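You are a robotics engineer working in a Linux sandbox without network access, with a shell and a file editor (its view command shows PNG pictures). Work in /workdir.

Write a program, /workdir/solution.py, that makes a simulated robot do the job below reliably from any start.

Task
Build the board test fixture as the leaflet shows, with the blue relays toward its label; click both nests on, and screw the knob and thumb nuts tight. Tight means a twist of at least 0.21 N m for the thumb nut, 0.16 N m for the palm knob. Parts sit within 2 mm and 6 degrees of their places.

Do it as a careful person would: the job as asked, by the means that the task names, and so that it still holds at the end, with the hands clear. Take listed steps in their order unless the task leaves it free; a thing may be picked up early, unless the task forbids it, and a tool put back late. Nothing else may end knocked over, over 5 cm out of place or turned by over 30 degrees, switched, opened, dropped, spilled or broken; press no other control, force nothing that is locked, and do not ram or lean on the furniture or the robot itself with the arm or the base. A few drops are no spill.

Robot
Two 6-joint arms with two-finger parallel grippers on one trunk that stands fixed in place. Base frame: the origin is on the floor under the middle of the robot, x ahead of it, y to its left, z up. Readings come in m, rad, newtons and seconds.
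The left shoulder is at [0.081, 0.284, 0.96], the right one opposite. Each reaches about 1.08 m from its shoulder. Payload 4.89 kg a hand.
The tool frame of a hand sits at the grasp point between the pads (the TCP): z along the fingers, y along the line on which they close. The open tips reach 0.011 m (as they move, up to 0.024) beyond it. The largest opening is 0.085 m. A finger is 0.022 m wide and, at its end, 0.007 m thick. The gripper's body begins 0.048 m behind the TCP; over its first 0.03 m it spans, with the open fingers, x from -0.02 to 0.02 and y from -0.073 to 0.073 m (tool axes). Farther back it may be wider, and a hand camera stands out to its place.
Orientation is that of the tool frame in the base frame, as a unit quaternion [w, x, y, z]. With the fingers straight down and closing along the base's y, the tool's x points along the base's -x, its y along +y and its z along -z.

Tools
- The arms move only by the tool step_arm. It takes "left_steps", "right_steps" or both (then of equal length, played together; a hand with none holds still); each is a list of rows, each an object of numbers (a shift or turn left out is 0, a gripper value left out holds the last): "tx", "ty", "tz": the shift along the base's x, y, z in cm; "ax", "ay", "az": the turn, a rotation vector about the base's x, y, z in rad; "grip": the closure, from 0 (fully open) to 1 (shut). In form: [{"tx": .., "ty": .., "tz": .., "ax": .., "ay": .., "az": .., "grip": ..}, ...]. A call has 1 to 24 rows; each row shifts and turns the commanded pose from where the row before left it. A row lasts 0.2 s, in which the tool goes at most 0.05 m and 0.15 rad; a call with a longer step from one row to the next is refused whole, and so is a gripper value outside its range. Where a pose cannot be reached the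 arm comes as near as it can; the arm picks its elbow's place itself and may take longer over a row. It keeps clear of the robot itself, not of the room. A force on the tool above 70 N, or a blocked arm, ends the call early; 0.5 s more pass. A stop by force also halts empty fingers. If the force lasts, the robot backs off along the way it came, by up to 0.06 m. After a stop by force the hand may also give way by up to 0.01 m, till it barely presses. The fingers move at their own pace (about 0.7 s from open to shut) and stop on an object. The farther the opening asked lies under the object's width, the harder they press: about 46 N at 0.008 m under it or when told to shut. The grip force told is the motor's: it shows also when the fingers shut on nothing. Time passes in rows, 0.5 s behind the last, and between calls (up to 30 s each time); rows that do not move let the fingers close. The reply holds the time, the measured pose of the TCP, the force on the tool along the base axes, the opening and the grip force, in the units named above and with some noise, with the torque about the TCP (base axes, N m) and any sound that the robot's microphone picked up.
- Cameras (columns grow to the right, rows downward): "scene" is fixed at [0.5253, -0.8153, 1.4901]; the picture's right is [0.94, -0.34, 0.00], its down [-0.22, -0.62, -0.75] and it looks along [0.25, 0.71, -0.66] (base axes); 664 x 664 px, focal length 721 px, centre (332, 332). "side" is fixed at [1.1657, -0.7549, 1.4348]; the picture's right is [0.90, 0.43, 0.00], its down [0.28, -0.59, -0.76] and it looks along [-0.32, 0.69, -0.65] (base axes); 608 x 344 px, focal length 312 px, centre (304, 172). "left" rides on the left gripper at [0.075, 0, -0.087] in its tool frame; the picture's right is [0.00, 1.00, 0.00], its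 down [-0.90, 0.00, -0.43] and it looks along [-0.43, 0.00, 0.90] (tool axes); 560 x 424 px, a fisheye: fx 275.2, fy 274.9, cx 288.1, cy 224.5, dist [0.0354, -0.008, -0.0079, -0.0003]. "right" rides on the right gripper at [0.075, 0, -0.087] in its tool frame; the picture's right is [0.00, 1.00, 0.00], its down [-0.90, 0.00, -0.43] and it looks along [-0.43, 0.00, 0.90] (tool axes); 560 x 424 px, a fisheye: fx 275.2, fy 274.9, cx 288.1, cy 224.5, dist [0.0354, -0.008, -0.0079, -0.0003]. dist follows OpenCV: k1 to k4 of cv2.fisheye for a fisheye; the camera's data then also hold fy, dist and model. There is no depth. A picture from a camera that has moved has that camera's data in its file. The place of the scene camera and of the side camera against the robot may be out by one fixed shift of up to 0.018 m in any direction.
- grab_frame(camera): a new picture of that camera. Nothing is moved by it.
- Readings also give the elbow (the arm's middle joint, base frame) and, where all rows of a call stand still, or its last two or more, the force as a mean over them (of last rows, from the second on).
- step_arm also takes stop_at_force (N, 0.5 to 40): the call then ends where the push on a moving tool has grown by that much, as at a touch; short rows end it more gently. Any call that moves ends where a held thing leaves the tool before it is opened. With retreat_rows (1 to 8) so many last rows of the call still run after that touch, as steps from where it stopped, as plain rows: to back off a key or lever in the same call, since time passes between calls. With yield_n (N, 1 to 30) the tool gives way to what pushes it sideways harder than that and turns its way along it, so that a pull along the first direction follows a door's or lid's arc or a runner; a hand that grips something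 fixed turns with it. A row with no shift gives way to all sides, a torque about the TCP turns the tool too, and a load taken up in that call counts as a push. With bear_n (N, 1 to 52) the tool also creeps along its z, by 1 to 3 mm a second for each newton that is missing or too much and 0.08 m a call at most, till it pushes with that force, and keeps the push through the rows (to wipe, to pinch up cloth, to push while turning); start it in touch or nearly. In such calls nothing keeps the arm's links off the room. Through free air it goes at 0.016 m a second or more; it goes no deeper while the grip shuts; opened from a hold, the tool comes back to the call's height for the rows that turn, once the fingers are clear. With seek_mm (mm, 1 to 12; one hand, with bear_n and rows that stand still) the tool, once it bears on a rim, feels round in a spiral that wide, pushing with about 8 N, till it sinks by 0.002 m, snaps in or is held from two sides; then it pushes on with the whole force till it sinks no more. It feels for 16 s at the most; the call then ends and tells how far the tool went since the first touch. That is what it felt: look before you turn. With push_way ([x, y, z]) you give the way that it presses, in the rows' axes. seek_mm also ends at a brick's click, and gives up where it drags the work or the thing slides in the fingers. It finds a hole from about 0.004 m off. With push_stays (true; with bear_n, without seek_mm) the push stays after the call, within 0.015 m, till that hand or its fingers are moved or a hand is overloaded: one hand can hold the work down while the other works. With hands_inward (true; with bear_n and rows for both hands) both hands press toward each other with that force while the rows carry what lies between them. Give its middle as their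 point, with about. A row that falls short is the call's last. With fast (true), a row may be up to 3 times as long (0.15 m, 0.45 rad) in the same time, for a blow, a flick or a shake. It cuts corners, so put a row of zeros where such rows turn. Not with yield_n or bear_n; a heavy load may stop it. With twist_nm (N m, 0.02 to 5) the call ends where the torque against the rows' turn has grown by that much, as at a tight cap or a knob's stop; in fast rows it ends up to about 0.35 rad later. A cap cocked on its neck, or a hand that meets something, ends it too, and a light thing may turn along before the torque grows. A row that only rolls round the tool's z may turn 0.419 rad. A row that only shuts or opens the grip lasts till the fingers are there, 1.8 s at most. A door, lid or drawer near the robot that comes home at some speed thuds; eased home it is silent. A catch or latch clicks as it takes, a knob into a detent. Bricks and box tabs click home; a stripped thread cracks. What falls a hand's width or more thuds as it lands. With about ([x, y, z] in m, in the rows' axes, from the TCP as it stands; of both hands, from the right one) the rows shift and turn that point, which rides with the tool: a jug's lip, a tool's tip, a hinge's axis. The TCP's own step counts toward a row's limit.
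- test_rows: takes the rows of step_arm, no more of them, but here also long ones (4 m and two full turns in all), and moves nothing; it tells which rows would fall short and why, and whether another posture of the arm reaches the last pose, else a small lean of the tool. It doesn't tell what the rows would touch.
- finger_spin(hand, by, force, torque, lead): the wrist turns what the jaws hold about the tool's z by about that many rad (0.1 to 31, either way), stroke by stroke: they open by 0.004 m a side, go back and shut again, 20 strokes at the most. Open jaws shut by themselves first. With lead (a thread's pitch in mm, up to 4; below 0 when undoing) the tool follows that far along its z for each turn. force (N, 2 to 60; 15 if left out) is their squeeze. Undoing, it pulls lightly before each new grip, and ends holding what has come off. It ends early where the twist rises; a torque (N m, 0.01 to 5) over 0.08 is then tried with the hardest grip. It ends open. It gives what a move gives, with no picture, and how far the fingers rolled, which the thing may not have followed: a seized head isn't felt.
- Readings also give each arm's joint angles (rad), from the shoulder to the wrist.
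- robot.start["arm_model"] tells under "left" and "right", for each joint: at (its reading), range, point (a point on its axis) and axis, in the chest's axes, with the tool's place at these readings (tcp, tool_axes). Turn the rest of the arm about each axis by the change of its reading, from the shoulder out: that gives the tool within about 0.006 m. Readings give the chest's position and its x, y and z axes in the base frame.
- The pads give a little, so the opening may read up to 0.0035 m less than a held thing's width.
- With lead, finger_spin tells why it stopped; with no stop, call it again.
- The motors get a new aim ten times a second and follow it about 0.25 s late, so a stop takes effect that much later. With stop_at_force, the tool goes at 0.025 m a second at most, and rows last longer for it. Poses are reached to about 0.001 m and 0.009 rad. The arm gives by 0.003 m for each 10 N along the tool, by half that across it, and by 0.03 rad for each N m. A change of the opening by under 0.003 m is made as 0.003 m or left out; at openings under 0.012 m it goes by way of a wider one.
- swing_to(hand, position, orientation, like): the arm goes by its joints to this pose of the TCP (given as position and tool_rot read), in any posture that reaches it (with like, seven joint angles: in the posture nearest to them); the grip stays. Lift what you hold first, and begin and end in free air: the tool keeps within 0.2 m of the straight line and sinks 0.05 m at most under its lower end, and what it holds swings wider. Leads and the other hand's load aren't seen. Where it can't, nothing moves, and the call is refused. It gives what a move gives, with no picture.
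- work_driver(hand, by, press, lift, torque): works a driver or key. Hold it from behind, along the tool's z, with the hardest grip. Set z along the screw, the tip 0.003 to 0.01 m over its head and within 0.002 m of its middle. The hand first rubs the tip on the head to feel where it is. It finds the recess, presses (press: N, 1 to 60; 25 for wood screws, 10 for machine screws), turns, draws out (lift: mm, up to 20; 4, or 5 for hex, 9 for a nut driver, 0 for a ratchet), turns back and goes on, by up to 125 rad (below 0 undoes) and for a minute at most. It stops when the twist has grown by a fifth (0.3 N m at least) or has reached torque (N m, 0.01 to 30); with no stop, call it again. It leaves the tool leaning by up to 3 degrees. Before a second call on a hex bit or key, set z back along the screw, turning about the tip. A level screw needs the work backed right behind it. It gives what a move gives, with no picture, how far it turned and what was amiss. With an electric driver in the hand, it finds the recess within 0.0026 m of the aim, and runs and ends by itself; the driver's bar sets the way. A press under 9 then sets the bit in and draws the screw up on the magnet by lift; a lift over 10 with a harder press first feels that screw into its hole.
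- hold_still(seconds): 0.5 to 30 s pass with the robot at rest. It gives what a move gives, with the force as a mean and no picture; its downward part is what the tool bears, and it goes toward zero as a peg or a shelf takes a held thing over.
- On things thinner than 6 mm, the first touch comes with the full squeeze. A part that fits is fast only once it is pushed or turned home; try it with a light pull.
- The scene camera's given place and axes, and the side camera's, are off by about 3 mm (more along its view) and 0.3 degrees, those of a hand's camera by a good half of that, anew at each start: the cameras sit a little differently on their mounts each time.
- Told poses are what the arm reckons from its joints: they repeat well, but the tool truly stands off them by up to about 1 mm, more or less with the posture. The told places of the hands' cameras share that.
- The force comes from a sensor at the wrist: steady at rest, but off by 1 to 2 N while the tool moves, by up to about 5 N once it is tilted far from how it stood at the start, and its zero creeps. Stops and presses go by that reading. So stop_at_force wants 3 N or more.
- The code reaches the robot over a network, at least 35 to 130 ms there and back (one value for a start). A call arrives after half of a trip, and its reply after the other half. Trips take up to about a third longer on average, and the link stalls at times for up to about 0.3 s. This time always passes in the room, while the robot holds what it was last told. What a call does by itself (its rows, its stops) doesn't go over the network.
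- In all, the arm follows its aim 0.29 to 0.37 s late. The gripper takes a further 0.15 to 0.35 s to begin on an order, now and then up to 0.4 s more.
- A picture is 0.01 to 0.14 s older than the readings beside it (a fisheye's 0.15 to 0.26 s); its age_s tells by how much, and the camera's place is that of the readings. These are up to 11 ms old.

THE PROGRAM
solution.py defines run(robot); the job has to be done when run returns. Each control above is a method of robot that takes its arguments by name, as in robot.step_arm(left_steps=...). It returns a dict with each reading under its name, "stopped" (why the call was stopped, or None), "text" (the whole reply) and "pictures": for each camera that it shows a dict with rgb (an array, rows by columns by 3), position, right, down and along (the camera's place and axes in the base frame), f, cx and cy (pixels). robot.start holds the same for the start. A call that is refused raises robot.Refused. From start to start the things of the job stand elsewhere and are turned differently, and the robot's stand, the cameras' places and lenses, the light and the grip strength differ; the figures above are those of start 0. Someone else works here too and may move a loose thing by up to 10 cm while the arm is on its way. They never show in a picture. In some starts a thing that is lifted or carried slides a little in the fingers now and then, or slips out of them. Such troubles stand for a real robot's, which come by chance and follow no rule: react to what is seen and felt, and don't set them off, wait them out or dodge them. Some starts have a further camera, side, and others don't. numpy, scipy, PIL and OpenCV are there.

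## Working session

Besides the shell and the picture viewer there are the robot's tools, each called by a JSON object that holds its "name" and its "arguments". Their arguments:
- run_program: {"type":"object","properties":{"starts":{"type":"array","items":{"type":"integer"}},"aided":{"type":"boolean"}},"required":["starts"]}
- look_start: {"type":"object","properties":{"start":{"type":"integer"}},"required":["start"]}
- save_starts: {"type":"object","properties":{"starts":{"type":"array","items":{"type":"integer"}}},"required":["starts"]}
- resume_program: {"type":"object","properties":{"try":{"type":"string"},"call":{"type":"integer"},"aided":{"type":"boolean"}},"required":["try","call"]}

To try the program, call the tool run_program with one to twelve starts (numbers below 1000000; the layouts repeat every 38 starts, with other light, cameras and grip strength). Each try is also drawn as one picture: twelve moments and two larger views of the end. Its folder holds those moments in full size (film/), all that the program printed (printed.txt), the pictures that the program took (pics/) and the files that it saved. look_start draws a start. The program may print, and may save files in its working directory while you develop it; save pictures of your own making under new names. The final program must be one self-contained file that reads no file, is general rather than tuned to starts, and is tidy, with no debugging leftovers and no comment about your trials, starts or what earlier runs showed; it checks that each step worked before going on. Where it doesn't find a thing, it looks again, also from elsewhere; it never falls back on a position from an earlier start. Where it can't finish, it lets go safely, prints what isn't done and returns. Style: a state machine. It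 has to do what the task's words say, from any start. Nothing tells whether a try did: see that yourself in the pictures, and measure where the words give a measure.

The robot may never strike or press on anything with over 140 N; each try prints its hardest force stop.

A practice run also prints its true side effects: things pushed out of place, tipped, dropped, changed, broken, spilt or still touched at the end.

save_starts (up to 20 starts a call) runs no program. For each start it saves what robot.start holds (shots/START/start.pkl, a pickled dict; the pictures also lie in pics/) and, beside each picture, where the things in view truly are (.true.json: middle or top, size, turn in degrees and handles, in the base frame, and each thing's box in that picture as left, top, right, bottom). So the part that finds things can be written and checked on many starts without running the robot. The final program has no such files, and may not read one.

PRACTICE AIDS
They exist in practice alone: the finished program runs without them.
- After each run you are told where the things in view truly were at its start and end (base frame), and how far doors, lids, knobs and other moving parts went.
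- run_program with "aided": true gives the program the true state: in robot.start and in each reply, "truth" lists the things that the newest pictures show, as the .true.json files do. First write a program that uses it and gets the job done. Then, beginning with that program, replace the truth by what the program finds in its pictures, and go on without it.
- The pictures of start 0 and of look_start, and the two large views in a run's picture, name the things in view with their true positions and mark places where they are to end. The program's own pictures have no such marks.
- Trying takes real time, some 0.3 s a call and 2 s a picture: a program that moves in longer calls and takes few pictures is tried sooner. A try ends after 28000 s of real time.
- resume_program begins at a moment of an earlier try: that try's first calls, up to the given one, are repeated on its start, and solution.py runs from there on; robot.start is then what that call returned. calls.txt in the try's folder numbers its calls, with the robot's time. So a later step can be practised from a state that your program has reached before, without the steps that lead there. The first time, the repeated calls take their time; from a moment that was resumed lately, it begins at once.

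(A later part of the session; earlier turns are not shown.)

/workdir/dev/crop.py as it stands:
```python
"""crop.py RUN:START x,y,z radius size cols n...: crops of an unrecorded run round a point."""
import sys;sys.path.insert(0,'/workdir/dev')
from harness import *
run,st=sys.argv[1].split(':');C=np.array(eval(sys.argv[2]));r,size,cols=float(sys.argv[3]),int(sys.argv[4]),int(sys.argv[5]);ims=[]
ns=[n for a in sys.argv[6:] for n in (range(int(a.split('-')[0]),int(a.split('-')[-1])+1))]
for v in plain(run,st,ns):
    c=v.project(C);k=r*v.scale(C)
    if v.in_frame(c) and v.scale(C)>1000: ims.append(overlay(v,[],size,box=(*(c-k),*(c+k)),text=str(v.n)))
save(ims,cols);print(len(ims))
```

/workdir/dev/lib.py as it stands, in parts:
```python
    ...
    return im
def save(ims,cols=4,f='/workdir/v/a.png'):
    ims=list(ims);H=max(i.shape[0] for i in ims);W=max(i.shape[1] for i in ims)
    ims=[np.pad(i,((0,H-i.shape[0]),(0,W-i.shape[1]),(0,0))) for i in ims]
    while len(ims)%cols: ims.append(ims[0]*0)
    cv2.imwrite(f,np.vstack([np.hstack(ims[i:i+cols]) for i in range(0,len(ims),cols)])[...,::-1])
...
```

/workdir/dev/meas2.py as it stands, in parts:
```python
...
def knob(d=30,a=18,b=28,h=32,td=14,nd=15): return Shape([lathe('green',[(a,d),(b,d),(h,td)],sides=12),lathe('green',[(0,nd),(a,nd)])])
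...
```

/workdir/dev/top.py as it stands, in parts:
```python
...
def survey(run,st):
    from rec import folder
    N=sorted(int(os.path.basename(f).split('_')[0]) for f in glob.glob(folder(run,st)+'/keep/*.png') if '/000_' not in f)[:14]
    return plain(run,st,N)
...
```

{"name": "run_program", "arguments": {"starts": [306,307,308,309,310,311,312,313,314,315,316,317]}}

```text
start 306: the program ran to its end; ended at 1553 s after 851 calls; force stops 0; side effects: none; picture: runs/052_start306/film.png
truly, at the start (base frame, m): fixture base middle [0.758, -0.072, 0.791], turned -109.0 degrees; relay board middle [0.548, -0.367, 0.753], turned -156.0 degrees; brass pillar middle [0.565, 0.285, 0.76], turned -174.0 degrees; brass pillar middle [0.624, 0.279, 0.751], turned -150.0 degrees; brass pillar middle [0.89, 0.136, 0.76], turned -60.0 degrees; brass pillar middle [0.839, 0.358, 0.76], turned 51.0 degrees; probe plate middle [0.784, -0.31, 0.764], turned -96.0 degrees; press plate middle [0.694, -0.3, 0.769], turned -96.0 degrees; probe block middle [0.873, -0.023, 0.749], turned -52.0 degrees; spring sleeve middle [0.557, 0.389, 0.755], turned 97.0 degrees; presser pin middle [0.87, 0.314, 0.756], turned -89.0 degrees; probe block middle [0.641, 0.165, 0.749], turned 144.0 degrees; spring sleeve middle [0.578, 0.085, 0.755], turned 152.0 degrees; presser pin middle [0.792, 0.084, 0.756], turned -179.0 degrees; board nest middle [0.625, 0.273, 0.745], turned -125.0 degrees; thumb nut middle [0.651, -0.457, 0.747], turned -36.0 degrees
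truly, at the end (base frame, m): fixture base middle [0.758, -0.072, 0.791], turned -109.0 degrees; relay board middle [0.758, -0.072, 0.768], turned -109.0 degrees; brass pillar middle [0.793, -0.029, 0.77], turned 116.0 degrees; brass pillar middle [0.757, -0.017, 0.77], turned 158.0 degrees; brass pillar middle [0.723, -0.115, 0.77], turned -123.0 degrees; brass pillar middle [0.759, -0.128, 0.77], turned 87.0 degrees; probe plate middle [0.758, -0.072, 0.787], turned -109.0 degrees; press plate middle [0.758, -0.073, 0.83], turned -109.0 degrees; probe block middle [0.75, -0.097, 0.79], turned 71.0 degrees; spring sleeve middle [0.782, -0.002, 0.806], turned 64.0 degrees; presser pin middle [0.75, -0.098, 0.822], turned -99.0 degrees; probe block middle [0.767, -0.048, 0.79], turned -109.0 degrees; spring sleeve middle [0.734, -0.143, 0.806], turned 124.0 degrees; presser pin middle [0.766, -0.048, 0.823], turned -165.0 degrees; board nest middle [0.767, -0.048, 0.796], turned -109.0 degrees; thumb nut middle [0.782, -0.002, 0.836], turned -24.0 degrees
carry: the pillar slipped out
The fixture is built.

start 307: the program ran to its end; ended at 1449 s after 812 calls; force stops 0; side effects: none; picture: runs/052_start307/film.png
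truly, at the start (base frame, m): fixture base middle [0.564, -0.071, 0.791], turned -55.0 degrees; relay board middle [0.55, -0.53, 0.748], turned -58.0 degrees; brass pillar middle [0.765, 0.041, 0.76], turned 167.0 degrees; brass pillar middle [0.532, 0.256, 0.768], turned -25.0 degrees; brass pillar middle [0.816, -0.007, 0.76], turned -165.0 degrees; brass pillar middle [0.602, 0.294, 0.746], turned -87.0 degrees; probe plate middle [0.749, -0.297, 0.764], turned -88.0 degrees; press plate middle [0.659, -0.3, 0.769], turned -88.0 degrees; probe block middle [0.638, 0.458, 0.749], turned 88.0 degrees; spring sleeve middle [0.584, 0.105, 0.755], turned -54.0 degrees; presser pin middle [0.518, 0.156, 0.756], turned 123.0 degrees; probe block middle [0.694, -0.071, 0.749], turned -21.0 degrees; spring sleeve middle [0.563, 0.149, 0.755], turned 56.0 degrees; presser pin middle [0.771, -0.008, 0.756], turned -60.0 degrees; board nest middle [0.514, 0.257, 0.745], turned -60.0 degrees; thumb nut middle [0.646, -0.483, 0.747], turned 8.0 degrees
truly, at the end (base frame, m): fixture base middle [0.564, -0.072, 0.791], turned -55.0 degrees; relay board middle [0.564, -0.072, 0.768], turned -55.0 degrees; brass pillar middle [0.578, -0.125, 0.77], turned 176.0 degrees; brass pillar middle [0.55, -0.018, 0.77], turned -128.0 degrees; brass pillar middle [0.518, -0.04, 0.77], turned 126.0 degrees; probe plate middle [0.564, -0.072, 0.787], turned -55.0 degrees; press plate middle [0.564, -0.071, 0.83], turned -55.0 degrees; probe block middle [0.579, -0.093, 0.79], turned 125.0 degrees; spring sleeve middle [0.607, -0.132, 0.806], turned -68.0 degrees; presser pin middle [0.579, -0.093, 0.823], turned 90.0 degrees; probe block middle [0.549, -0.051, 0.79], turned -54.0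 degrees; spring sleeve middle [0.521, -0.011, 0.806], turned 44.0 degrees; presser pin middle [0.549, -0.05, 0.823], turned -87.0 degrees; board nest middle [0.549, -0.051, 0.797], turned -54.0 degrees; thumb nut middle [0.606, -0.132, 0.836], turned -41.0 degrees; board nest middle [0.579, -0.093, 0.797], turned 125.0 degrees
The fixture is built.

start 308: the program ran to its end; ended at 1569 s after 830 calls; force stops 0; side effects: none; picture: runs/052_start308/film.png
truly, at the start (base frame, m): fixture base middle [0.837, -0.032, 0.791], turned 80.0 degrees; relay board middle [0.691, -0.184, 0.748], turned 106.0 degrees; brass pillar middle [0.718, 0.379, 0.76], turned 111.0 degrees; brass pillar middle [0.984, 0.236, 0.76], turned -152.0 degrees; brass pillar middle [0.786, 0.253, 0.771], turned 42.0 degrees; brass pillar middle [0.703, -0.059, 0.76], turned -55.0 degrees; probe plate middle [0.975, -0.309, 0.764], turned -94.0 degrees; press plate middle [0.886, -0.302, 0.769], turned -94.0 degrees; probe block middle [0.9, 0.385, 0.749], turned 82.0 degrees; spring sleeve middle [0.77, -0.167, 0.755], turned 39.0 degrees; presser pin middle [0.676, 0.249, 0.756], turned -55.0 degrees; probe block middle [0.743, 0.036, 0.749], turned 12.0 degrees; spring sleeve middle [0.739, -0.092, 0.755], turned 80.0 degrees; presser pin middle [0.962, -0.065, 0.756], turned -39.0 degrees; board nest middle [0.782, 0.268, 0.745], turned -53.0 degrees; thumb nut middle [0.738, -0.421, 0.747], turned 29.0 degrees
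truly, at the end (base frame, m): fixture base middle [0.837, -0.032, 0.791], turned 80.0 degrees; relay board middle [0.838, -0.032, 0.768], turned 80.0 degrees; brass pillar middle [0.81, -0.08, 0.77], turned 22.0 degrees; brass pillar middle [0.865, 0.016, 0.77], turned 6.0 degrees; probe plate middle [0.837, -0.032, 0.787], turned -100.0 degrees; press plate middle [0.838, -0.032, 0.83], turned -100.0 degrees; probe block middle [0.842, -0.006, 0.79], turned -101.0 degrees; spring sleeve middle [0.851, 0.041, 0.806], turned -91.0 degrees; presser pin middle [0.842, -0.007, 0.823], turned -144.0 degrees; probe block middle [0.833, -0.058, 0.79], turned 80.0 degrees; spring sleeve middle [0.824, -0.105, 0.806], turned 76.0 degrees; presser pin middle [0.833, -0.058, 0.823], turned 35.0 degrees; board nest middle [0.833, -0.058, 0.797], turned 80.0 degrees; thumb nut middle [0.85, 0.041, 0.836], turned -28.0 degrees; board nest middle [0.842, -0.007, 0.797], turned 79.0 degrees; thumb nut middle [0.824, -0.105, 0.836], turned -137.0 degrees
grasp: the sleeve has moved
The fixture is built.

start 309: the program ran to its end; ended at 1479 s after 795 calls; force stops 0; side effects: none; picture: runs/052_start309/film.png
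truly, at the start (base frame, m): fixture base middle [0.721, -0.079, 0.791], turned -168.0 degrees; relay board middle [0.627, -0.25, 0.752], turned 90.0 degrees; brass pillar middle [0.892, 0.295, 0.76], turned 45.0 degrees; brass pillar middle [0.948, 0.101, 0.76], turned 100.0 degrees; brass pillar middle [0.952, -0.055, 0.76], turned -109.0 degrees; brass pillar middle [0.677, 0.315, 0.771], turned -48.0 degrees; probe plate middle [0.829, -0.299, 0.764], turned -77.0 degrees; press plate middle [0.742, -0.319, 0.769], turned -77.0 degrees; probe block middle [0.703, 0.172, 0.749], turned -97.0 degrees; spring sleeve middle [0.925, 0.027, 0.755], turned -159.0 degrees; presser pin middle [0.731, 0.098, 0.756], turned 74.0 degrees; probe block middle [0.79, 0.058, 0.749], turned 174.0 degrees; spring sleeve middle [0.64, 0.175, 0.755], turned -160.0 degrees; presser pin middle [0.691, 0.052, 0.756], turned 7.0 degrees; board nest middle [0.702, 0.307, 0.745], turned -104.0 degrees; thumb nut middle [0.623, -0.479, 0.747], turned -32.0 degrees
truly, at the end (base frame, m): fixture base middle [0.722, -0.079, 0.791], turned -168.0 degrees; relay board middle [0.722, -0.08, 0.768], turned -168.0 degrees; brass pillar middle [0.777, -0.087, 0.77], turned 105.0 degrees; brass pillar middle [0.768, -0.05, 0.77], turned 88.0 degrees; brass pillar middle [0.675, -0.109, 0.77], turned 42.0 degrees; brass pillar middle [0.667, -0.072, 0.77], turned -18.0 degrees; probe plate middle [0.722, -0.08, 0.787], turned 12.0 degrees; press plate middle [0.722, -0.079, 0.83], turned 12.0 degrees; probe block middle [0.697, -0.085, 0.79], turned 12.0 degrees; spring sleeve middle [0.649, -0.095, 0.806], turned 49.0 degrees; presser pin middle [0.747, -0.074, 0.823], turned 55.0 degrees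; probe block middle [0.747, -0.074, 0.79], turned -168.0 degrees; spring sleeve middle [0.794, -0.064, 0.806], turned -179.0 degrees; presser pin middle [0.696, -0.085, 0.823], turned 7.0 degrees; board nest middle [0.747, -0.074, 0.797], turned -168.0 degrees; thumb nut middle [0.794, -0.064, 0.836], turned -117.0 degrees
grasp: the fingers missed the probe block
The fixture is built.

start 310: the program ran to its end; ended at 1601 s after 865 calls; force stops 0; side effects: none; picture: runs/052_start310/film.png
truly, at the start (base frame, m): fixture base middle [0.81, -0.101, 0.791], turned -89.0 degrees; relay board middle [0.504, -0.216, 0.748], turned 162.0 degrees; brass pillar middle [0.588, 0.36, 0.76], turned 140.0 degrees; brass pillar middle [0.807, 0.243, 0.76], turned -167.0 degrees; brass pillar middle [0.822, 0.288, 0.76], turned 70.0 degrees; brass pillar middle [0.581, 0.071, 0.76], turned 174.0 degrees; probe plate middle [0.719, -0.355, 0.764], turned -99.0 degrees; press plate middle [0.63, -0.341, 0.769], turned -99.0 degrees; probe block middle [0.629, 0.425, 0.749], turned -47.0 degrees; spring sleeve middle [0.787, 0.081, 0.755], turned 106.0 degrees; presser pin middle [0.611, 0.104, 0.756], turned 29.0 degrees; probe block middle [0.553, 0.407, 0.749], turned 62.0 degrees; spring sleeve middle [0.637, -0.101, 0.755], turned 13.0 degrees; presser pin middle [0.598, -0.143, 0.756], turned 146.0 degrees; board nest middle [0.569, 0.274, 0.745], turned 86.0 degrees; thumb nut middle [0.519, -0.03, 0.747], turned 170.0 degrees
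truly, at the end (base frame, m): fixture base middle [0.81, -0.101, 0.791], turned -88.0 degrees; relay board middle [0.81, -0.102, 0.768], turned -88.0 degrees; brass pillar middle [0.827, -0.048, 0.77], turned 76.0 degrees; brass pillar middle [0.831, -0.152, 0.77], turned -73.0 degrees; brass pillar middle [0.793, -0.154, 0.77], turned 32.0 degrees; brass pillar middle [0.789, -0.05, 0.77], turned -173.0 degrees; probe plate middle [0.81, -0.101, 0.787], turned -88.0 degrees; press plate middle [0.81, -0.101, 0.83], turned -87.0 degrees; probe block middle [0.809, -0.075, 0.79], turned 92.0 degrees; spring sleeve middle [0.807, -0.028, 0.806], turned 97.0 degrees; presser pin middle [0.811, -0.128, 0.822], turned -56.0 degrees; probe block middle [0.811, -0.127, 0.79], turned -87.0 degrees; spring sleeve middle [0.813, -0.175, 0.806], turned -20.0 degrees; presser pin middle [0.809, -0.076, 0.823], turned -171.0 degrees; board nest middle [0.809, -0.075, 0.796], turned 92.0 degrees; thumb nut middle [0.813, -0.175, 0.836], turned 39.0 degrees
grasp: the probe block has moved
carry: the presser pin slipped out
The fixture is built.

start 311: the program ran to its end; ended at 1537 s after 831 calls; force stops 0; side effects: none; picture: runs/052_start311/film.png
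truly, at the start (base frame, m): fixture base middle [0.837, -0.09, 0.791], turned 105.0 degrees; relay board middle [0.65, -0.136, 0.759], turned 121.0 degrees; brass pillar middle [0.908, 0.274, 0.76], turned 134.0 degrees; brass pillar middle [0.727, 0.135, 0.76], turned 62.0 degrees; brass pillar middle [0.936, 0.091, 0.76], turned 15.0 degrees; brass pillar middle [0.603, 0.064, 0.76], turned -78.0 degrees; probe plate middle [0.856, -0.312, 0.764], turned -88.0 degrees; press plate middle [0.766, -0.315, 0.769], turned -88.0 degrees; probe block middle [0.785, 0.055, 0.749], turned -146.0 degrees; spring sleeve middle [0.655, -0.049, 0.755], turned -70.0 degrees; presser pin middle [0.647, 0.335, 0.756], turned 50.0 degrees; probe block middle [0.711, 0.28, 0.749], turned -84.0 degrees; spring sleeve middle [0.66, 0.04, 0.755], turned -53.0 degrees; presser pin middle [0.774, 0.384, 0.756], turned -130.0 degrees; board nest middle [0.592, 0.24, 0.745], turned 75.0 degrees; thumb nut middle [0.633, -0.118, 0.749], turned -113.0 degrees
truly, at the end (base frame, m): fixture base middle [0.837, -0.09, 0.791], turned 105.0 degrees; relay board middle [0.837, -0.09, 0.768], turned 105.0 degrees; brass pillar middle [0.869, -0.135, 0.77], turned 0.0 degrees; brass pillar middle [0.805, -0.045, 0.77], turned 94.0 degrees; brass pillar middle [0.842, -0.035, 0.77], turned -3.0 degrees; brass pillar middle [0.832, -0.146, 0.77], turned -151.0 degrees; probe plate middle [0.837, -0.09, 0.787], turned -75.0 degrees; press plate middle [0.837, -0.09, 0.83], turned -75.0 degrees; probe block middle [0.844, -0.115, 0.79], turned -75.0 degrees; spring sleeve middle [0.817, -0.019, 0.806], turned -58.0 degrees; presser pin middle [0.83, -0.065, 0.823], turned -23.0 degrees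; probe block middle [0.831, -0.065, 0.79], turned -75.0 degrees; spring sleeve middle [0.856, -0.162, 0.806], turned -69.0 degrees; presser pin middle [0.844, -0.115, 0.823], turned 23.0 degrees; board nest middle [0.83, -0.065, 0.797], turned 105.0 degrees; thumb nut middle [0.817, -0.019, 0.836], turned -108.0 degrees
grasp: the probe block has moved
The fixture is built.

start 312: the program ran to its end; ended at 1387 s after 783 calls; force stops 0; side effects: none; picture: runs/052_start312/film.png
truly, at the start (base frame, m): fixture base middle [0.643, 0.039, 0.791], turned 33.0 degrees; relay board middle [0.581, -0.11, 0.748], turned 172.0 degrees; brass pillar middle [0.874, 0.086, 0.76], turned 120.0 degrees; brass pillar middle [0.864, 0.304, 0.76], turned -59.0 degrees; brass pillar middle [0.845, 0.08, 0.76], turned -9.0 degrees; brass pillar middle [0.767, 0.455, 0.76], turned 55.0 degrees; probe plate middle [0.841, -0.237, 0.764], turned -62.0 degrees; press plate middle [0.762, -0.279, 0.769], turned -62.0 degrees; probe block middle [0.549, 0.329, 0.749], turned 75.0 degrees; spring sleeve middle [0.631, 0.247, 0.755], turned 135.0 degrees; presser pin middle [0.845, 0.022, 0.756], turned 20.0 degrees; probe block middle [0.792, -0.043, 0.749], turned -15.0 degrees; spring sleeve middle [0.623, 0.396, 0.755], turned -29.0 degrees; presser pin middle [0.888, 0.423, 0.756], turned 94.0 degrees; board nest middle [0.681, 0.495, 0.745], turned 84.0 degrees; thumb nut middle [0.549, -0.238, 0.747], turned 13.0 degrees
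truly, at the end (base frame, m): fixture base middle [0.643, 0.039, 0.791], turned 32.0 degrees; relay board middle [0.643, 0.039, 0.768], turned 33.0 degrees; brass pillar middle [0.697, 0.05, 0.77], turned 15.0 degrees; brass pillar middle [0.677, 0.083, 0.77], turned -72.0 degrees; brass pillar middle [0.589, 0.027, 0.77], turned -102.0 degrees; brass pillar middle [0.609, -0.005, 0.77], turned 92.0 degrees; probe plate middle [0.643, 0.038, 0.787], turned 33.0 degrees; press plate middle [0.643, 0.039, 0.83], turned 32.0 degrees; probe block middle [0.665, 0.052, 0.79], turned 32.0 degrees; spring sleeve middle [0.705, 0.079, 0.806], turned 131.0 degrees; presser pin middle [0.62, 0.025, 0.823], turned 34.0 degrees; probe block middle [0.621, 0.024, 0.79], turned 33.0 degrees; spring sleeve middle [0.581, -0.001, 0.806], turned -65.0 degrees; presser pin middle [0.664, 0.053, 0.823], turned 97.0 degrees; board nest middle [0.621, 0.024, 0.797], turned -147.0 degrees; thumb nut middle [0.581, -0.001, 0.836], turned 34.0 degrees
The fixture is built.

start 313: the program ran to its end; ended at 1485 s after 799 calls; force stops 0; side effects: none; picture: runs/052_start313/film.png
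truly, at the start (base frame, m): fixture base middle [0.68, -0.14, 0.791], turned -178.0 degrees; relay board middle [0.739, -0.53, 0.748], turned 131.0 degrees; brass pillar middle [0.722, -0.006, 0.76], turned -175.0 degrees; brass pillar middle [0.788, 0.353, 0.76], turned -29.0 degrees; brass pillar middle [0.57, 0.375, 0.76], turned 128.0 degrees; brass pillar middle [0.729, 0.178, 0.76], turned -89.0 degrees; probe plate middle [0.878, -0.292, 0.764], turned -83.0 degrees; press plate middle [0.789, -0.302, 0.769], turned -83.0 degrees; probe block middle [0.654, 0.038, 0.749], turned 22.0 degrees; spring sleeve middle [0.643, 0.38, 0.755], turned 74.0 degrees; presser pin middle [0.937, 0.057, 0.756], turned 115.0 degrees; probe block middle [0.924, -0.146, 0.749], turned 168.0 degrees; spring sleeve middle [0.595, -0.052, 0.755], turned -153.0 degrees; presser pin middle [0.943, 0.295, 0.756], turned 62.0 degrees; board nest middle [0.627, 0.244, 0.745], turned -156.0 degrees; thumb nut middle [0.727, -0.428, 0.747], turned -58.0 degrees
truly, at the end (base frame, m): fixture base middle [0.68, -0.14, 0.791], turned -178.0 degrees; relay board middle [0.68, -0.14, 0.768], turned -178.0 degrees; brass pillar middle [0.627, -0.123, 0.77], turned -147.0 degrees; brass pillar middle [0.629, -0.161, 0.77], turned 138.0 degrees; brass pillar middle [0.732, -0.158, 0.77], turned -53.0 degrees; probe plate middle [0.68, -0.14, 0.787], turned 2.0 degrees; press plate middle [0.68, -0.14, 0.83], turned 2.0 degrees; probe block middle [0.706, -0.14, 0.79], turned 2.0 degrees; spring sleeve middle [0.606, -0.142, 0.806], turned 24.0 degrees; presser pin middle [0.705, -0.139, 0.823], turned 118.0 degrees; probe block middle [0.654, -0.141, 0.79], turned -179.0 degrees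; spring sleeve middle [0.754, -0.138, 0.806], turned -150.0 degrees; presser pin middle [0.654, -0.141, 0.823], turned 34.0 degrees; board nest middle [0.654, -0.141, 0.796], turned -178.0 degrees; thumb nut middle [0.754, -0.138, 0.836], turned -161.0 degrees; board nest middle [0.706, -0.14, 0.796], turned 2.0 degrees
grasp: the fingers missed the probe block
The fixture is built.

start 314: the program ran to its end; ended at 1559 s after 824 calls; force stops 0; side effects: none; picture: runs/052_start314/film.png
truly, at the start (base frame, m): fixture base middle [0.543, -0.002, 0.791], turned 48.0 degrees; relay board middle [0.555, -0.232, 0.762], turned 7.0 degrees; brass pillar middle [0.475, 0.224, 0.76], turned 59.0 degrees; brass pillar middle [0.489, 0.285, 0.76], turned 35.0 degrees; brass pillar middle [0.846, 0.251, 0.76], turned 52.0 degrees; brass pillar middle [0.738, -0.082, 0.76], turned -50.0 degrees; probe plate middle [0.741, -0.285, 0.764], turned -96.0 degrees; press plate middle [0.652, -0.275, 0.769], turned -96.0 degrees; probe block middle [0.705, 0.016, 0.749], turned 56.0 degrees; spring sleeve middle [0.786, 0.364, 0.755], turned -161.0 degrees; presser pin middle [0.675, 0.085, 0.756], turned -1.0 degrees; probe block middle [0.818, 0.068, 0.749], turned -179.0 degrees; spring sleeve middle [0.745, 0.116, 0.755], turned 85.0 degrees; presser pin middle [0.485, 0.186, 0.756], turned -19.0 degrees; board nest middle [0.569, 0.18, 0.745], turned 120.0 degrees; thumb nut middle [0.69, -0.06, 0.747], turned 6.0 degrees
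truly, at the end (base frame, m): fixture base middle [0.543, -0.002, 0.791], turned 48.0 degrees; relay board middle [0.543, -0.002, 0.768], turned 48.0 degrees; brass pillar middle [0.522, -0.054, 0.77], turned 63.0 degrees; brass pillar middle [0.564, 0.049, 0.77], turned 31.0 degrees; brass pillar middle [0.494, -0.027, 0.77], turned -27.0 degrees; brass pillar middle [0.592, 0.024, 0.77], turned 32.0 degrees; probe plate middle [0.543, -0.002, 0.787], turned -133.0 degrees; press plate middle [0.543, -0.002, 0.83], turned -132.0 degrees; probe block middle [0.561, 0.017, 0.79], turned 48.0 degrees; spring sleeve middle [0.593, 0.053, 0.806], turned 169.0 degrees; presser pin middle [0.561, 0.017, 0.823], turned -29.0 degrees; probe block middle [0.526, -0.022, 0.79], turned -132.0 degrees; spring sleeve middle [0.493, -0.057, 0.806], turned 53.0 degrees; presser pin middle [0.526, -0.021, 0.823], turned -14.0 degrees; board nest middle [0.561, 0.017, 0.797], turned 47.0 degrees; thumb nut middle [0.593, 0.053, 0.836], turned 29.0 degrees
grasp: the pillar slipped out
The fixture is built.

start 315: the program ran to its end; ended at 1427 s after 804 calls; force stops 0; side effects: none; picture: runs/052_start315/film.png
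truly, at the start (base frame, m): fixture base middle [0.796, 0.081, 0.791], turned -1.0 degrees; relay board middle [0.676, -0.044, 0.748], turned 104.0 degrees; brass pillar middle [0.62, 0.313, 0.76], turned -102.0 degrees; brass pillar middle [0.868, -0.048, 0.76], turned 144.0 degrees; brass pillar middle [0.869, 0.314, 0.76], turned -43.0 degrees; brass pillar middle [0.774, 0.368, 0.76], turned -94.0 degrees; probe plate middle [0.909, -0.265, 0.764], turned -82.0 degrees; press plate middle [0.82, -0.278, 0.769], turned -82.0 degrees; probe block middle [0.89, 0.426, 0.749], turned -31.0 degrees; spring sleeve middle [0.601, 0.277, 0.755], turned 6.0 degrees; presser pin middle [0.823, 0.415, 0.756], turned 157.0 degrees; probe block middle [0.675, 0.352, 0.749], turned 80.0 degrees; spring sleeve middle [0.617, 0.165, 0.755], turned 175.0 degrees; presser pin middle [0.662, 0.055, 0.756], turned 80.0 degrees; board nest middle [0.928, 0.448, 0.745], turned -111.0 degrees; thumb nut middle [0.637, -0.362, 0.747], turned -70.0 degrees
truly, at the end (base frame, m): fixture base middle [0.796, 0.081, 0.791], turned -1.0 degrees; relay board middle [0.796, 0.081, 0.768], turned -1.0 degrees; brass pillar middle [0.744, 0.101, 0.77], turned -75.0 degrees; brass pillar middle [0.848, 0.062, 0.77], turned 90.0 degrees; brass pillar middle [0.848, 0.099, 0.77], turned -70.0 degrees; brass pillar middle [0.744, 0.063, 0.77], turned -125.0 degrees; probe plate middle [0.796, 0.081, 0.787], turned -1.0 degrees; press plate middle [0.796, 0.081, 0.83], turned -1.0 degrees; probe block middle [0.771, 0.081, 0.79], turned 179.0 degrees; spring sleeve middle [0.87, 0.08, 0.806], turned -6.0 degrees; presser pin middle [0.822, 0.081, 0.823], turned 159.0 degrees; probe block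 middle [0.823, 0.081, 0.79], turned -1.0 degrees; spring sleeve middle [0.722, 0.082, 0.806], turned -179.0 degrees; presser pin middle [0.77, 0.082, 0.823], turned 86.0 degrees; board nest middle [0.77, 0.081, 0.796], turned 179.0 degrees; thumb nut middle [0.722, 0.082, 0.836], turned -79.0 degrees
The fixture is built.

start 316: the program ran to its end; ended at 1815 s after 977 calls; force stops 0; side effects: none; picture: runs/052_start316/film.png
truly, at the start (base frame, m): fixture base middle [0.729, 0.017, 0.791], turned 85.0 degrees; relay board middle [0.565, 0.009, 0.748], turned -9.0 degrees; brass pillar middle [0.811, 0.141, 0.76], turned 162.0 degrees; brass pillar middle [0.823, 0.191, 0.76], turned 19.0 degrees; brass pillar middle [0.534, 0.2, 0.76], turned 169.0 degrees; brass pillar middle [0.834, 0.001, 0.76], turned 45.0 degrees; probe plate middle [0.841, -0.316, 0.764], turned -109.0 degrees; press plate middle [0.756, -0.286, 0.769], turned -109.0 degrees; probe block middle [0.529, 0.251, 0.749], turned 122.0 degrees; spring sleeve middle [0.643, 0.023, 0.755], turned 83.0 degrees; presser pin middle [0.589, 0.467, 0.756], turned -166.0 degrees; probe block middle [0.623, 0.21, 0.749], turned -108.0 degrees; spring sleeve middle [0.558, -0.057, 0.755], turned -33.0 degrees; presser pin middle [0.642, 0.281, 0.756], turned -79.0 degrees; board nest middle [0.56, 0.13, 0.745], turned 39.0 degrees; thumb nut middle [0.549, -0.475, 0.747], turned 128.0 degrees
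truly, at the end (base frame, m): fixture base middle [0.728, 0.017, 0.791], turned 85.0 degrees; relay board middle [0.728, 0.016, 0.768], turned 85.0 degrees; brass pillar middle [0.704, -0.033, 0.77], turned 132.0 degrees; probe plate middle [0.728, 0.016, 0.787], turned -95.0 degrees; press plate middle [0.728, 0.016, 0.83], turned -95.0 degrees; probe block middle [0.726, -0.01, 0.79], turned 85.0 degrees; spring sleeve middle [0.735, 0.09, 0.806], turned 93.0 degrees; presser pin middle [0.726, -0.009, 0.823], turned 119.0 degrees; probe block middle [0.731, 0.042, 0.79], turned -95.0 degrees; spring sleeve middle [0.721, -0.057, 0.806], turned -25.0 degrees; presser pin middle [0.731, 0.042, 0.823], turned -138.0 degrees; board nest middle [0.73, 0.042, 0.796], turned 85.0 degrees; thumb nut middle [0.721, -0.057, 0.836], turned 17.0 degrees; board nest middle [0.726, -0.009, 0.796], turned 84.0 degrees; thumb nut middle [0.735, 0.09, 0.836], turned 128.0 degrees; palm knob middle [0.728, 0.016, 0.845], turned 137.0 degrees
The fixture is built.

start 317: the program ran to its end; ended at 1432 s after 788 calls; force stops 0; side effects: none; picture: runs/052_start317/film.png
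truly, at the start (base frame, m): fixture base middle [0.641, -0.074, 0.791], turned 179.0 degrees; relay board middle [0.498, -0.511, 0.748], turned -123.0 degrees; brass pillar middle [0.677, 0.021, 0.76], turned 80.0 degrees; brass pillar middle [0.481, 0.008, 0.76], turned 68.0 degrees; brass pillar middle [0.743, 0.109, 0.76], turned 15.0 degrees; brass pillar middle [0.844, -0.104, 0.76], turned -93.0 degrees; probe plate middle [0.752, -0.31, 0.764], turned -90.0 degrees; press plate middle [0.662, -0.31, 0.769], turned -90.0 degrees; probe block middle [0.839, 0.073, 0.749], turned 154.0 degrees; spring sleeve middle [0.537, 0.173, 0.755], turned 145.0 degrees; presser pin middle [0.644, 0.012, 0.756], turned -133.0 degrees; probe block middle [0.624, 0.191, 0.749], turned -95.0 degrees; spring sleeve middle [0.768, 0.004, 0.755], turned -33.0 degrees; presser pin middle [0.508, 0.464, 0.756], turned -46.0 degrees; board nest middle [0.595, 0.329, 0.745], turned 159.0 degrees; thumb nut middle [0.615, -0.172, 0.747], turned 108.0 degrees
truly, at the end (base frame, m): fixture base middle [0.641, -0.074, 0.791], turned 179.0 degrees; relay board middle [0.641, -0.074, 0.768], turned 179.0 degrees; brass pillar middle [0.589, -0.092, 0.77], turned 58.0 degrees; brass pillar middle [0.693, -0.094, 0.77], turned 60.0 degrees; brass pillar middle [0.589, -0.054, 0.77], turned -73.0 degrees; probe plate middle [0.641, -0.074, 0.787], turned -1.0 degrees; press plate middle [0.641, -0.074, 0.83], turned -1.0 degrees; probe block middle [0.667, -0.074, 0.79], turned 180.0 degrees; spring sleeve middle [0.715, -0.075, 0.806], turned 119.0 degrees; presser pin middle [0.666, -0.074, 0.823], turned -142.0 degrees; probe block middle [0.615, -0.074, 0.79], turned 179.0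 degrees; spring sleeve middle [0.567, -0.073, 0.806], turned -43.0 degrees; presser pin middle [0.614, -0.073, 0.823], turned -2.0 degrees; board nest middle [0.667, -0.074, 0.796], turned 180.0 degrees; thumb nut middle [0.567, -0.073, 0.836], turned 110.0 degrees; board nest middle [0.615, -0.074, 0.796], turned 179.0 degrees
The fixture is built.
```

```bash
cd /workdir && for d in runs/052_*; do mv $d/pics $d/keep; done; cat > dev/ends.py <<'E'
"""ends.py RUN: the last hand picture of each start, cropped round the knob."""
import sys,glob,cv2,numpy as np
ims=[]
for d in sorted(glob.glob(f'/workdir/runs/{sys.argv[1]}_*')):
    f=sorted(glob.glob(d+'/keep/*.png'),key=lambda p:int(p.split('/')[-1].split('_')[0]))[-1]
    im=cv2.imread(f);h=cv2.cvtColor(cv2.blur(im,(5,5)),cv2.COLOR_BGR2HSV)
    m=((h[...,0]>45)&(h[...,0]<90)&(h[...,1]>80)).astype(np.float32);m[:40]=0
    _,_,_,(x,y)=cv2.minMaxLoc(cv2.blur(m,(25,25)))
    c=cv2.resize(cv2.getRectSubPix(im,(280,280),(x,y+25)),(300,300));cv2.putText(c,d[-3:],(4,16),0,.55,(0,0,255),2);ims.append(c)
ims+=[ims[0]*0]*(-len(ims)%4)
cv2.imwrite('/workdir/v/a.png',np.vstack([np.hstack(ims[k:k+4]) for k in range(0,len(ims),4)]))
E
python3 dev/ends.py 052
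```

```text
(no output)
```

View /workdir/v/a.png

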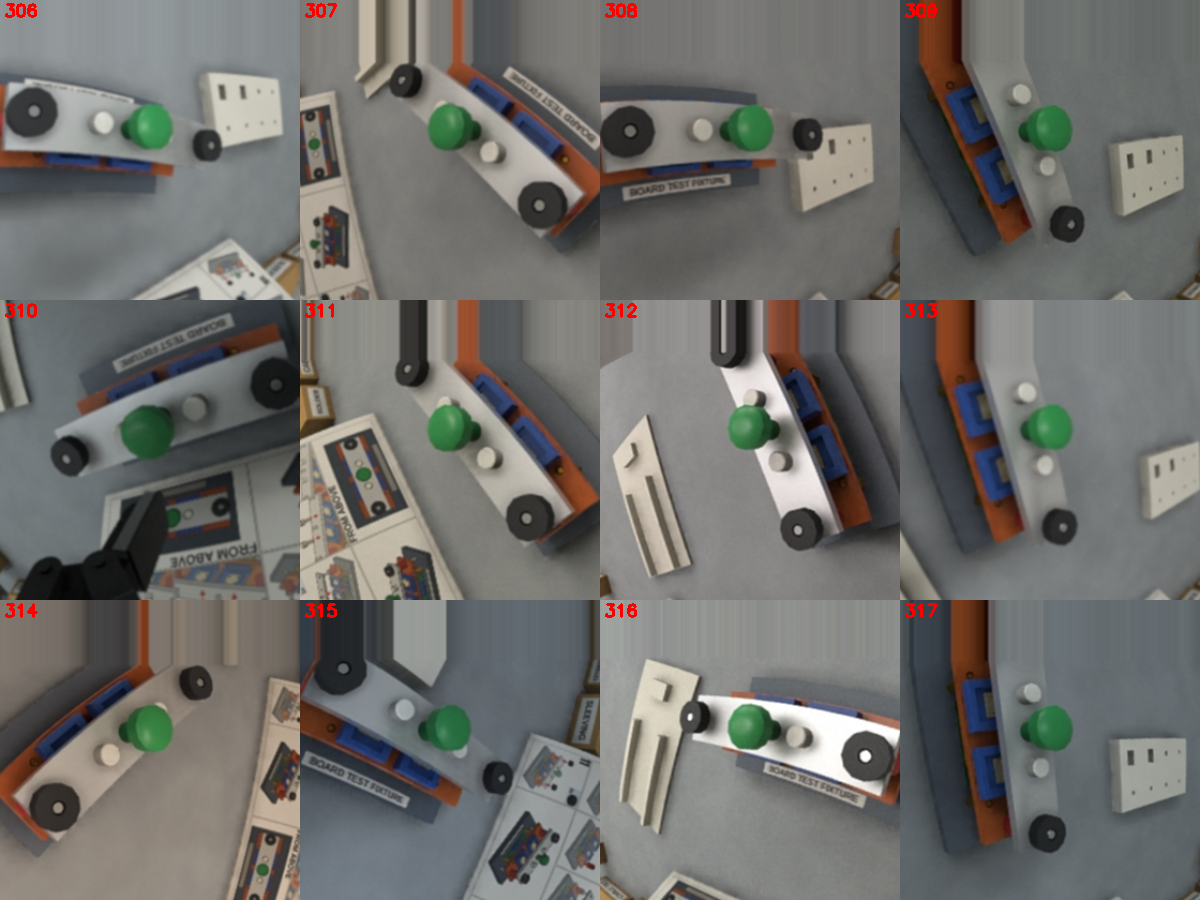

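```bash
cd /workdir && python3 - <<'E'
import cv2,glob,numpy as np
ims=[]
for s in (309,313,317):
    im=cv2.imread(f'runs/052_start{s}/film.png');print(im.shape)
    h,w=im.shape[:2]
    f=sorted(glob.glob(f'runs/052_start{s}/film/*'))[-1];im=cv2.imread(f)
    hs=cv2.cvtColor(im,cv2.COLOR_BGR2HSV);m=((hs[...,0]>5)&(hs[...,0]<16)&(hs[...,1]>150)).astype(np.float32)
    _,_,_,(x,y)=cv2.minMaxLoc(cv2.blur(m,(15,15)))
    ims.append(cv2.resize(cv2.getRectSubPix(im,(110,90),(x,y-8)),(400,327),interpolation=cv2.INTER_CUBIC))
cv2.imwrite('v/b.png',np.hstack(ims))
E
python3 dev/crop.py 052:309 .703,.172,.749 .09 150 8 150-290; cp v/a.png v/c.png; python3 dev/crop.py 052:309 .79,.058,.749 .09 150 8 150-290
```

```text
(1000, 1280, 3)
(1000, 1280, 3)
(1000, 1280, 3)
13
15
```

View /workdir/v/b.png

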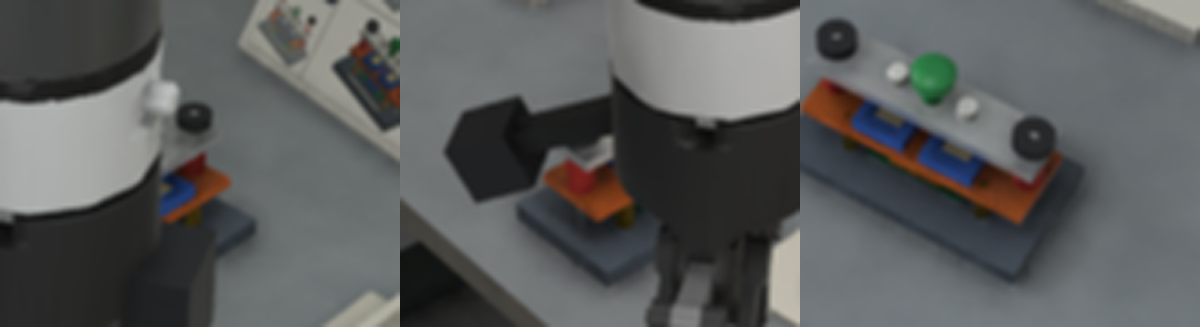

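View /workdir/v/c.png

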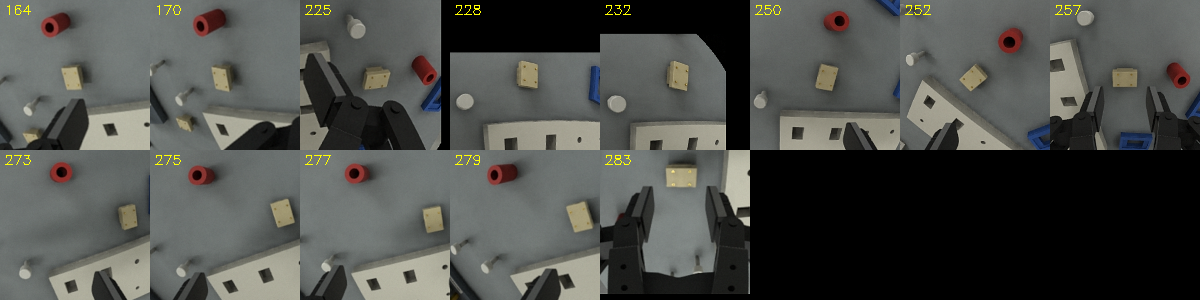

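```bash
cd /workdir && python3 - <<'E'
import cv2,numpy as np
cv2.imwrite('v/b.png',np.vstack([cv2.imread(f'runs/052_start{s}/film.png')[600:] for s in (309,313)]))
E
```

```text
(no output)
```

View /workdir/v/b.png

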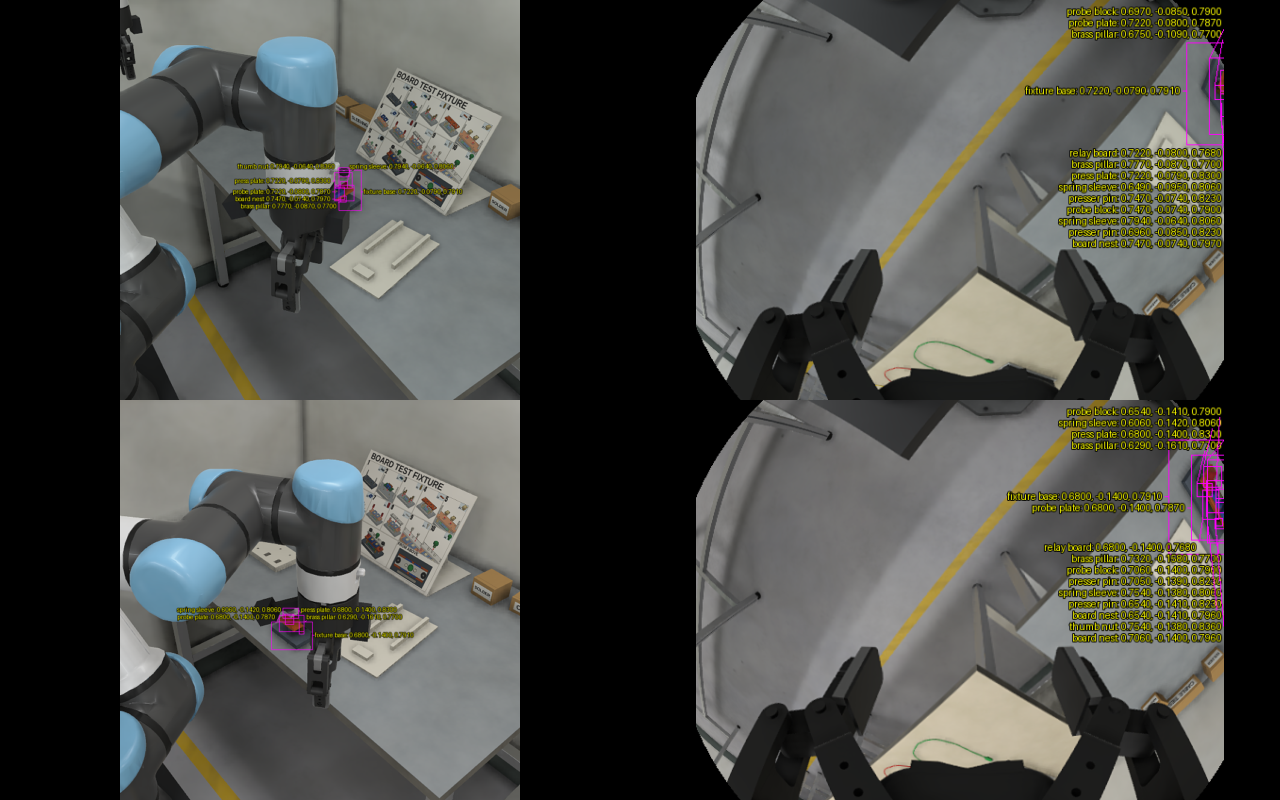

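```bash
cd /workdir && for s in 309 313; do ls runs/052_start$s/keep/*.png | sed 's/.*\///' | sort -n | tail -4 | tr '\n' ' '; done; python3 dev/crop.py 052:309 .649,-.095,.836 .04 200 4 825-999; cp v/a.png v/c.png;  python3 dev/crop.py 052:313 .606,-.142,.836 .04 200 4 825-999; python3 -c "
import cv2,numpy as np
a,b=cv2.imread('v/c.png'),cv2.imread('v/a.png');cv2.imwrite('v/b.png',np.hstack([a[:200],b[:200]]))"
```

```text
837_left.png 850_right.png 852_right.png 854_right.png 837_left.png 853_right.png 855_right.png 857_right.png 3
3
```

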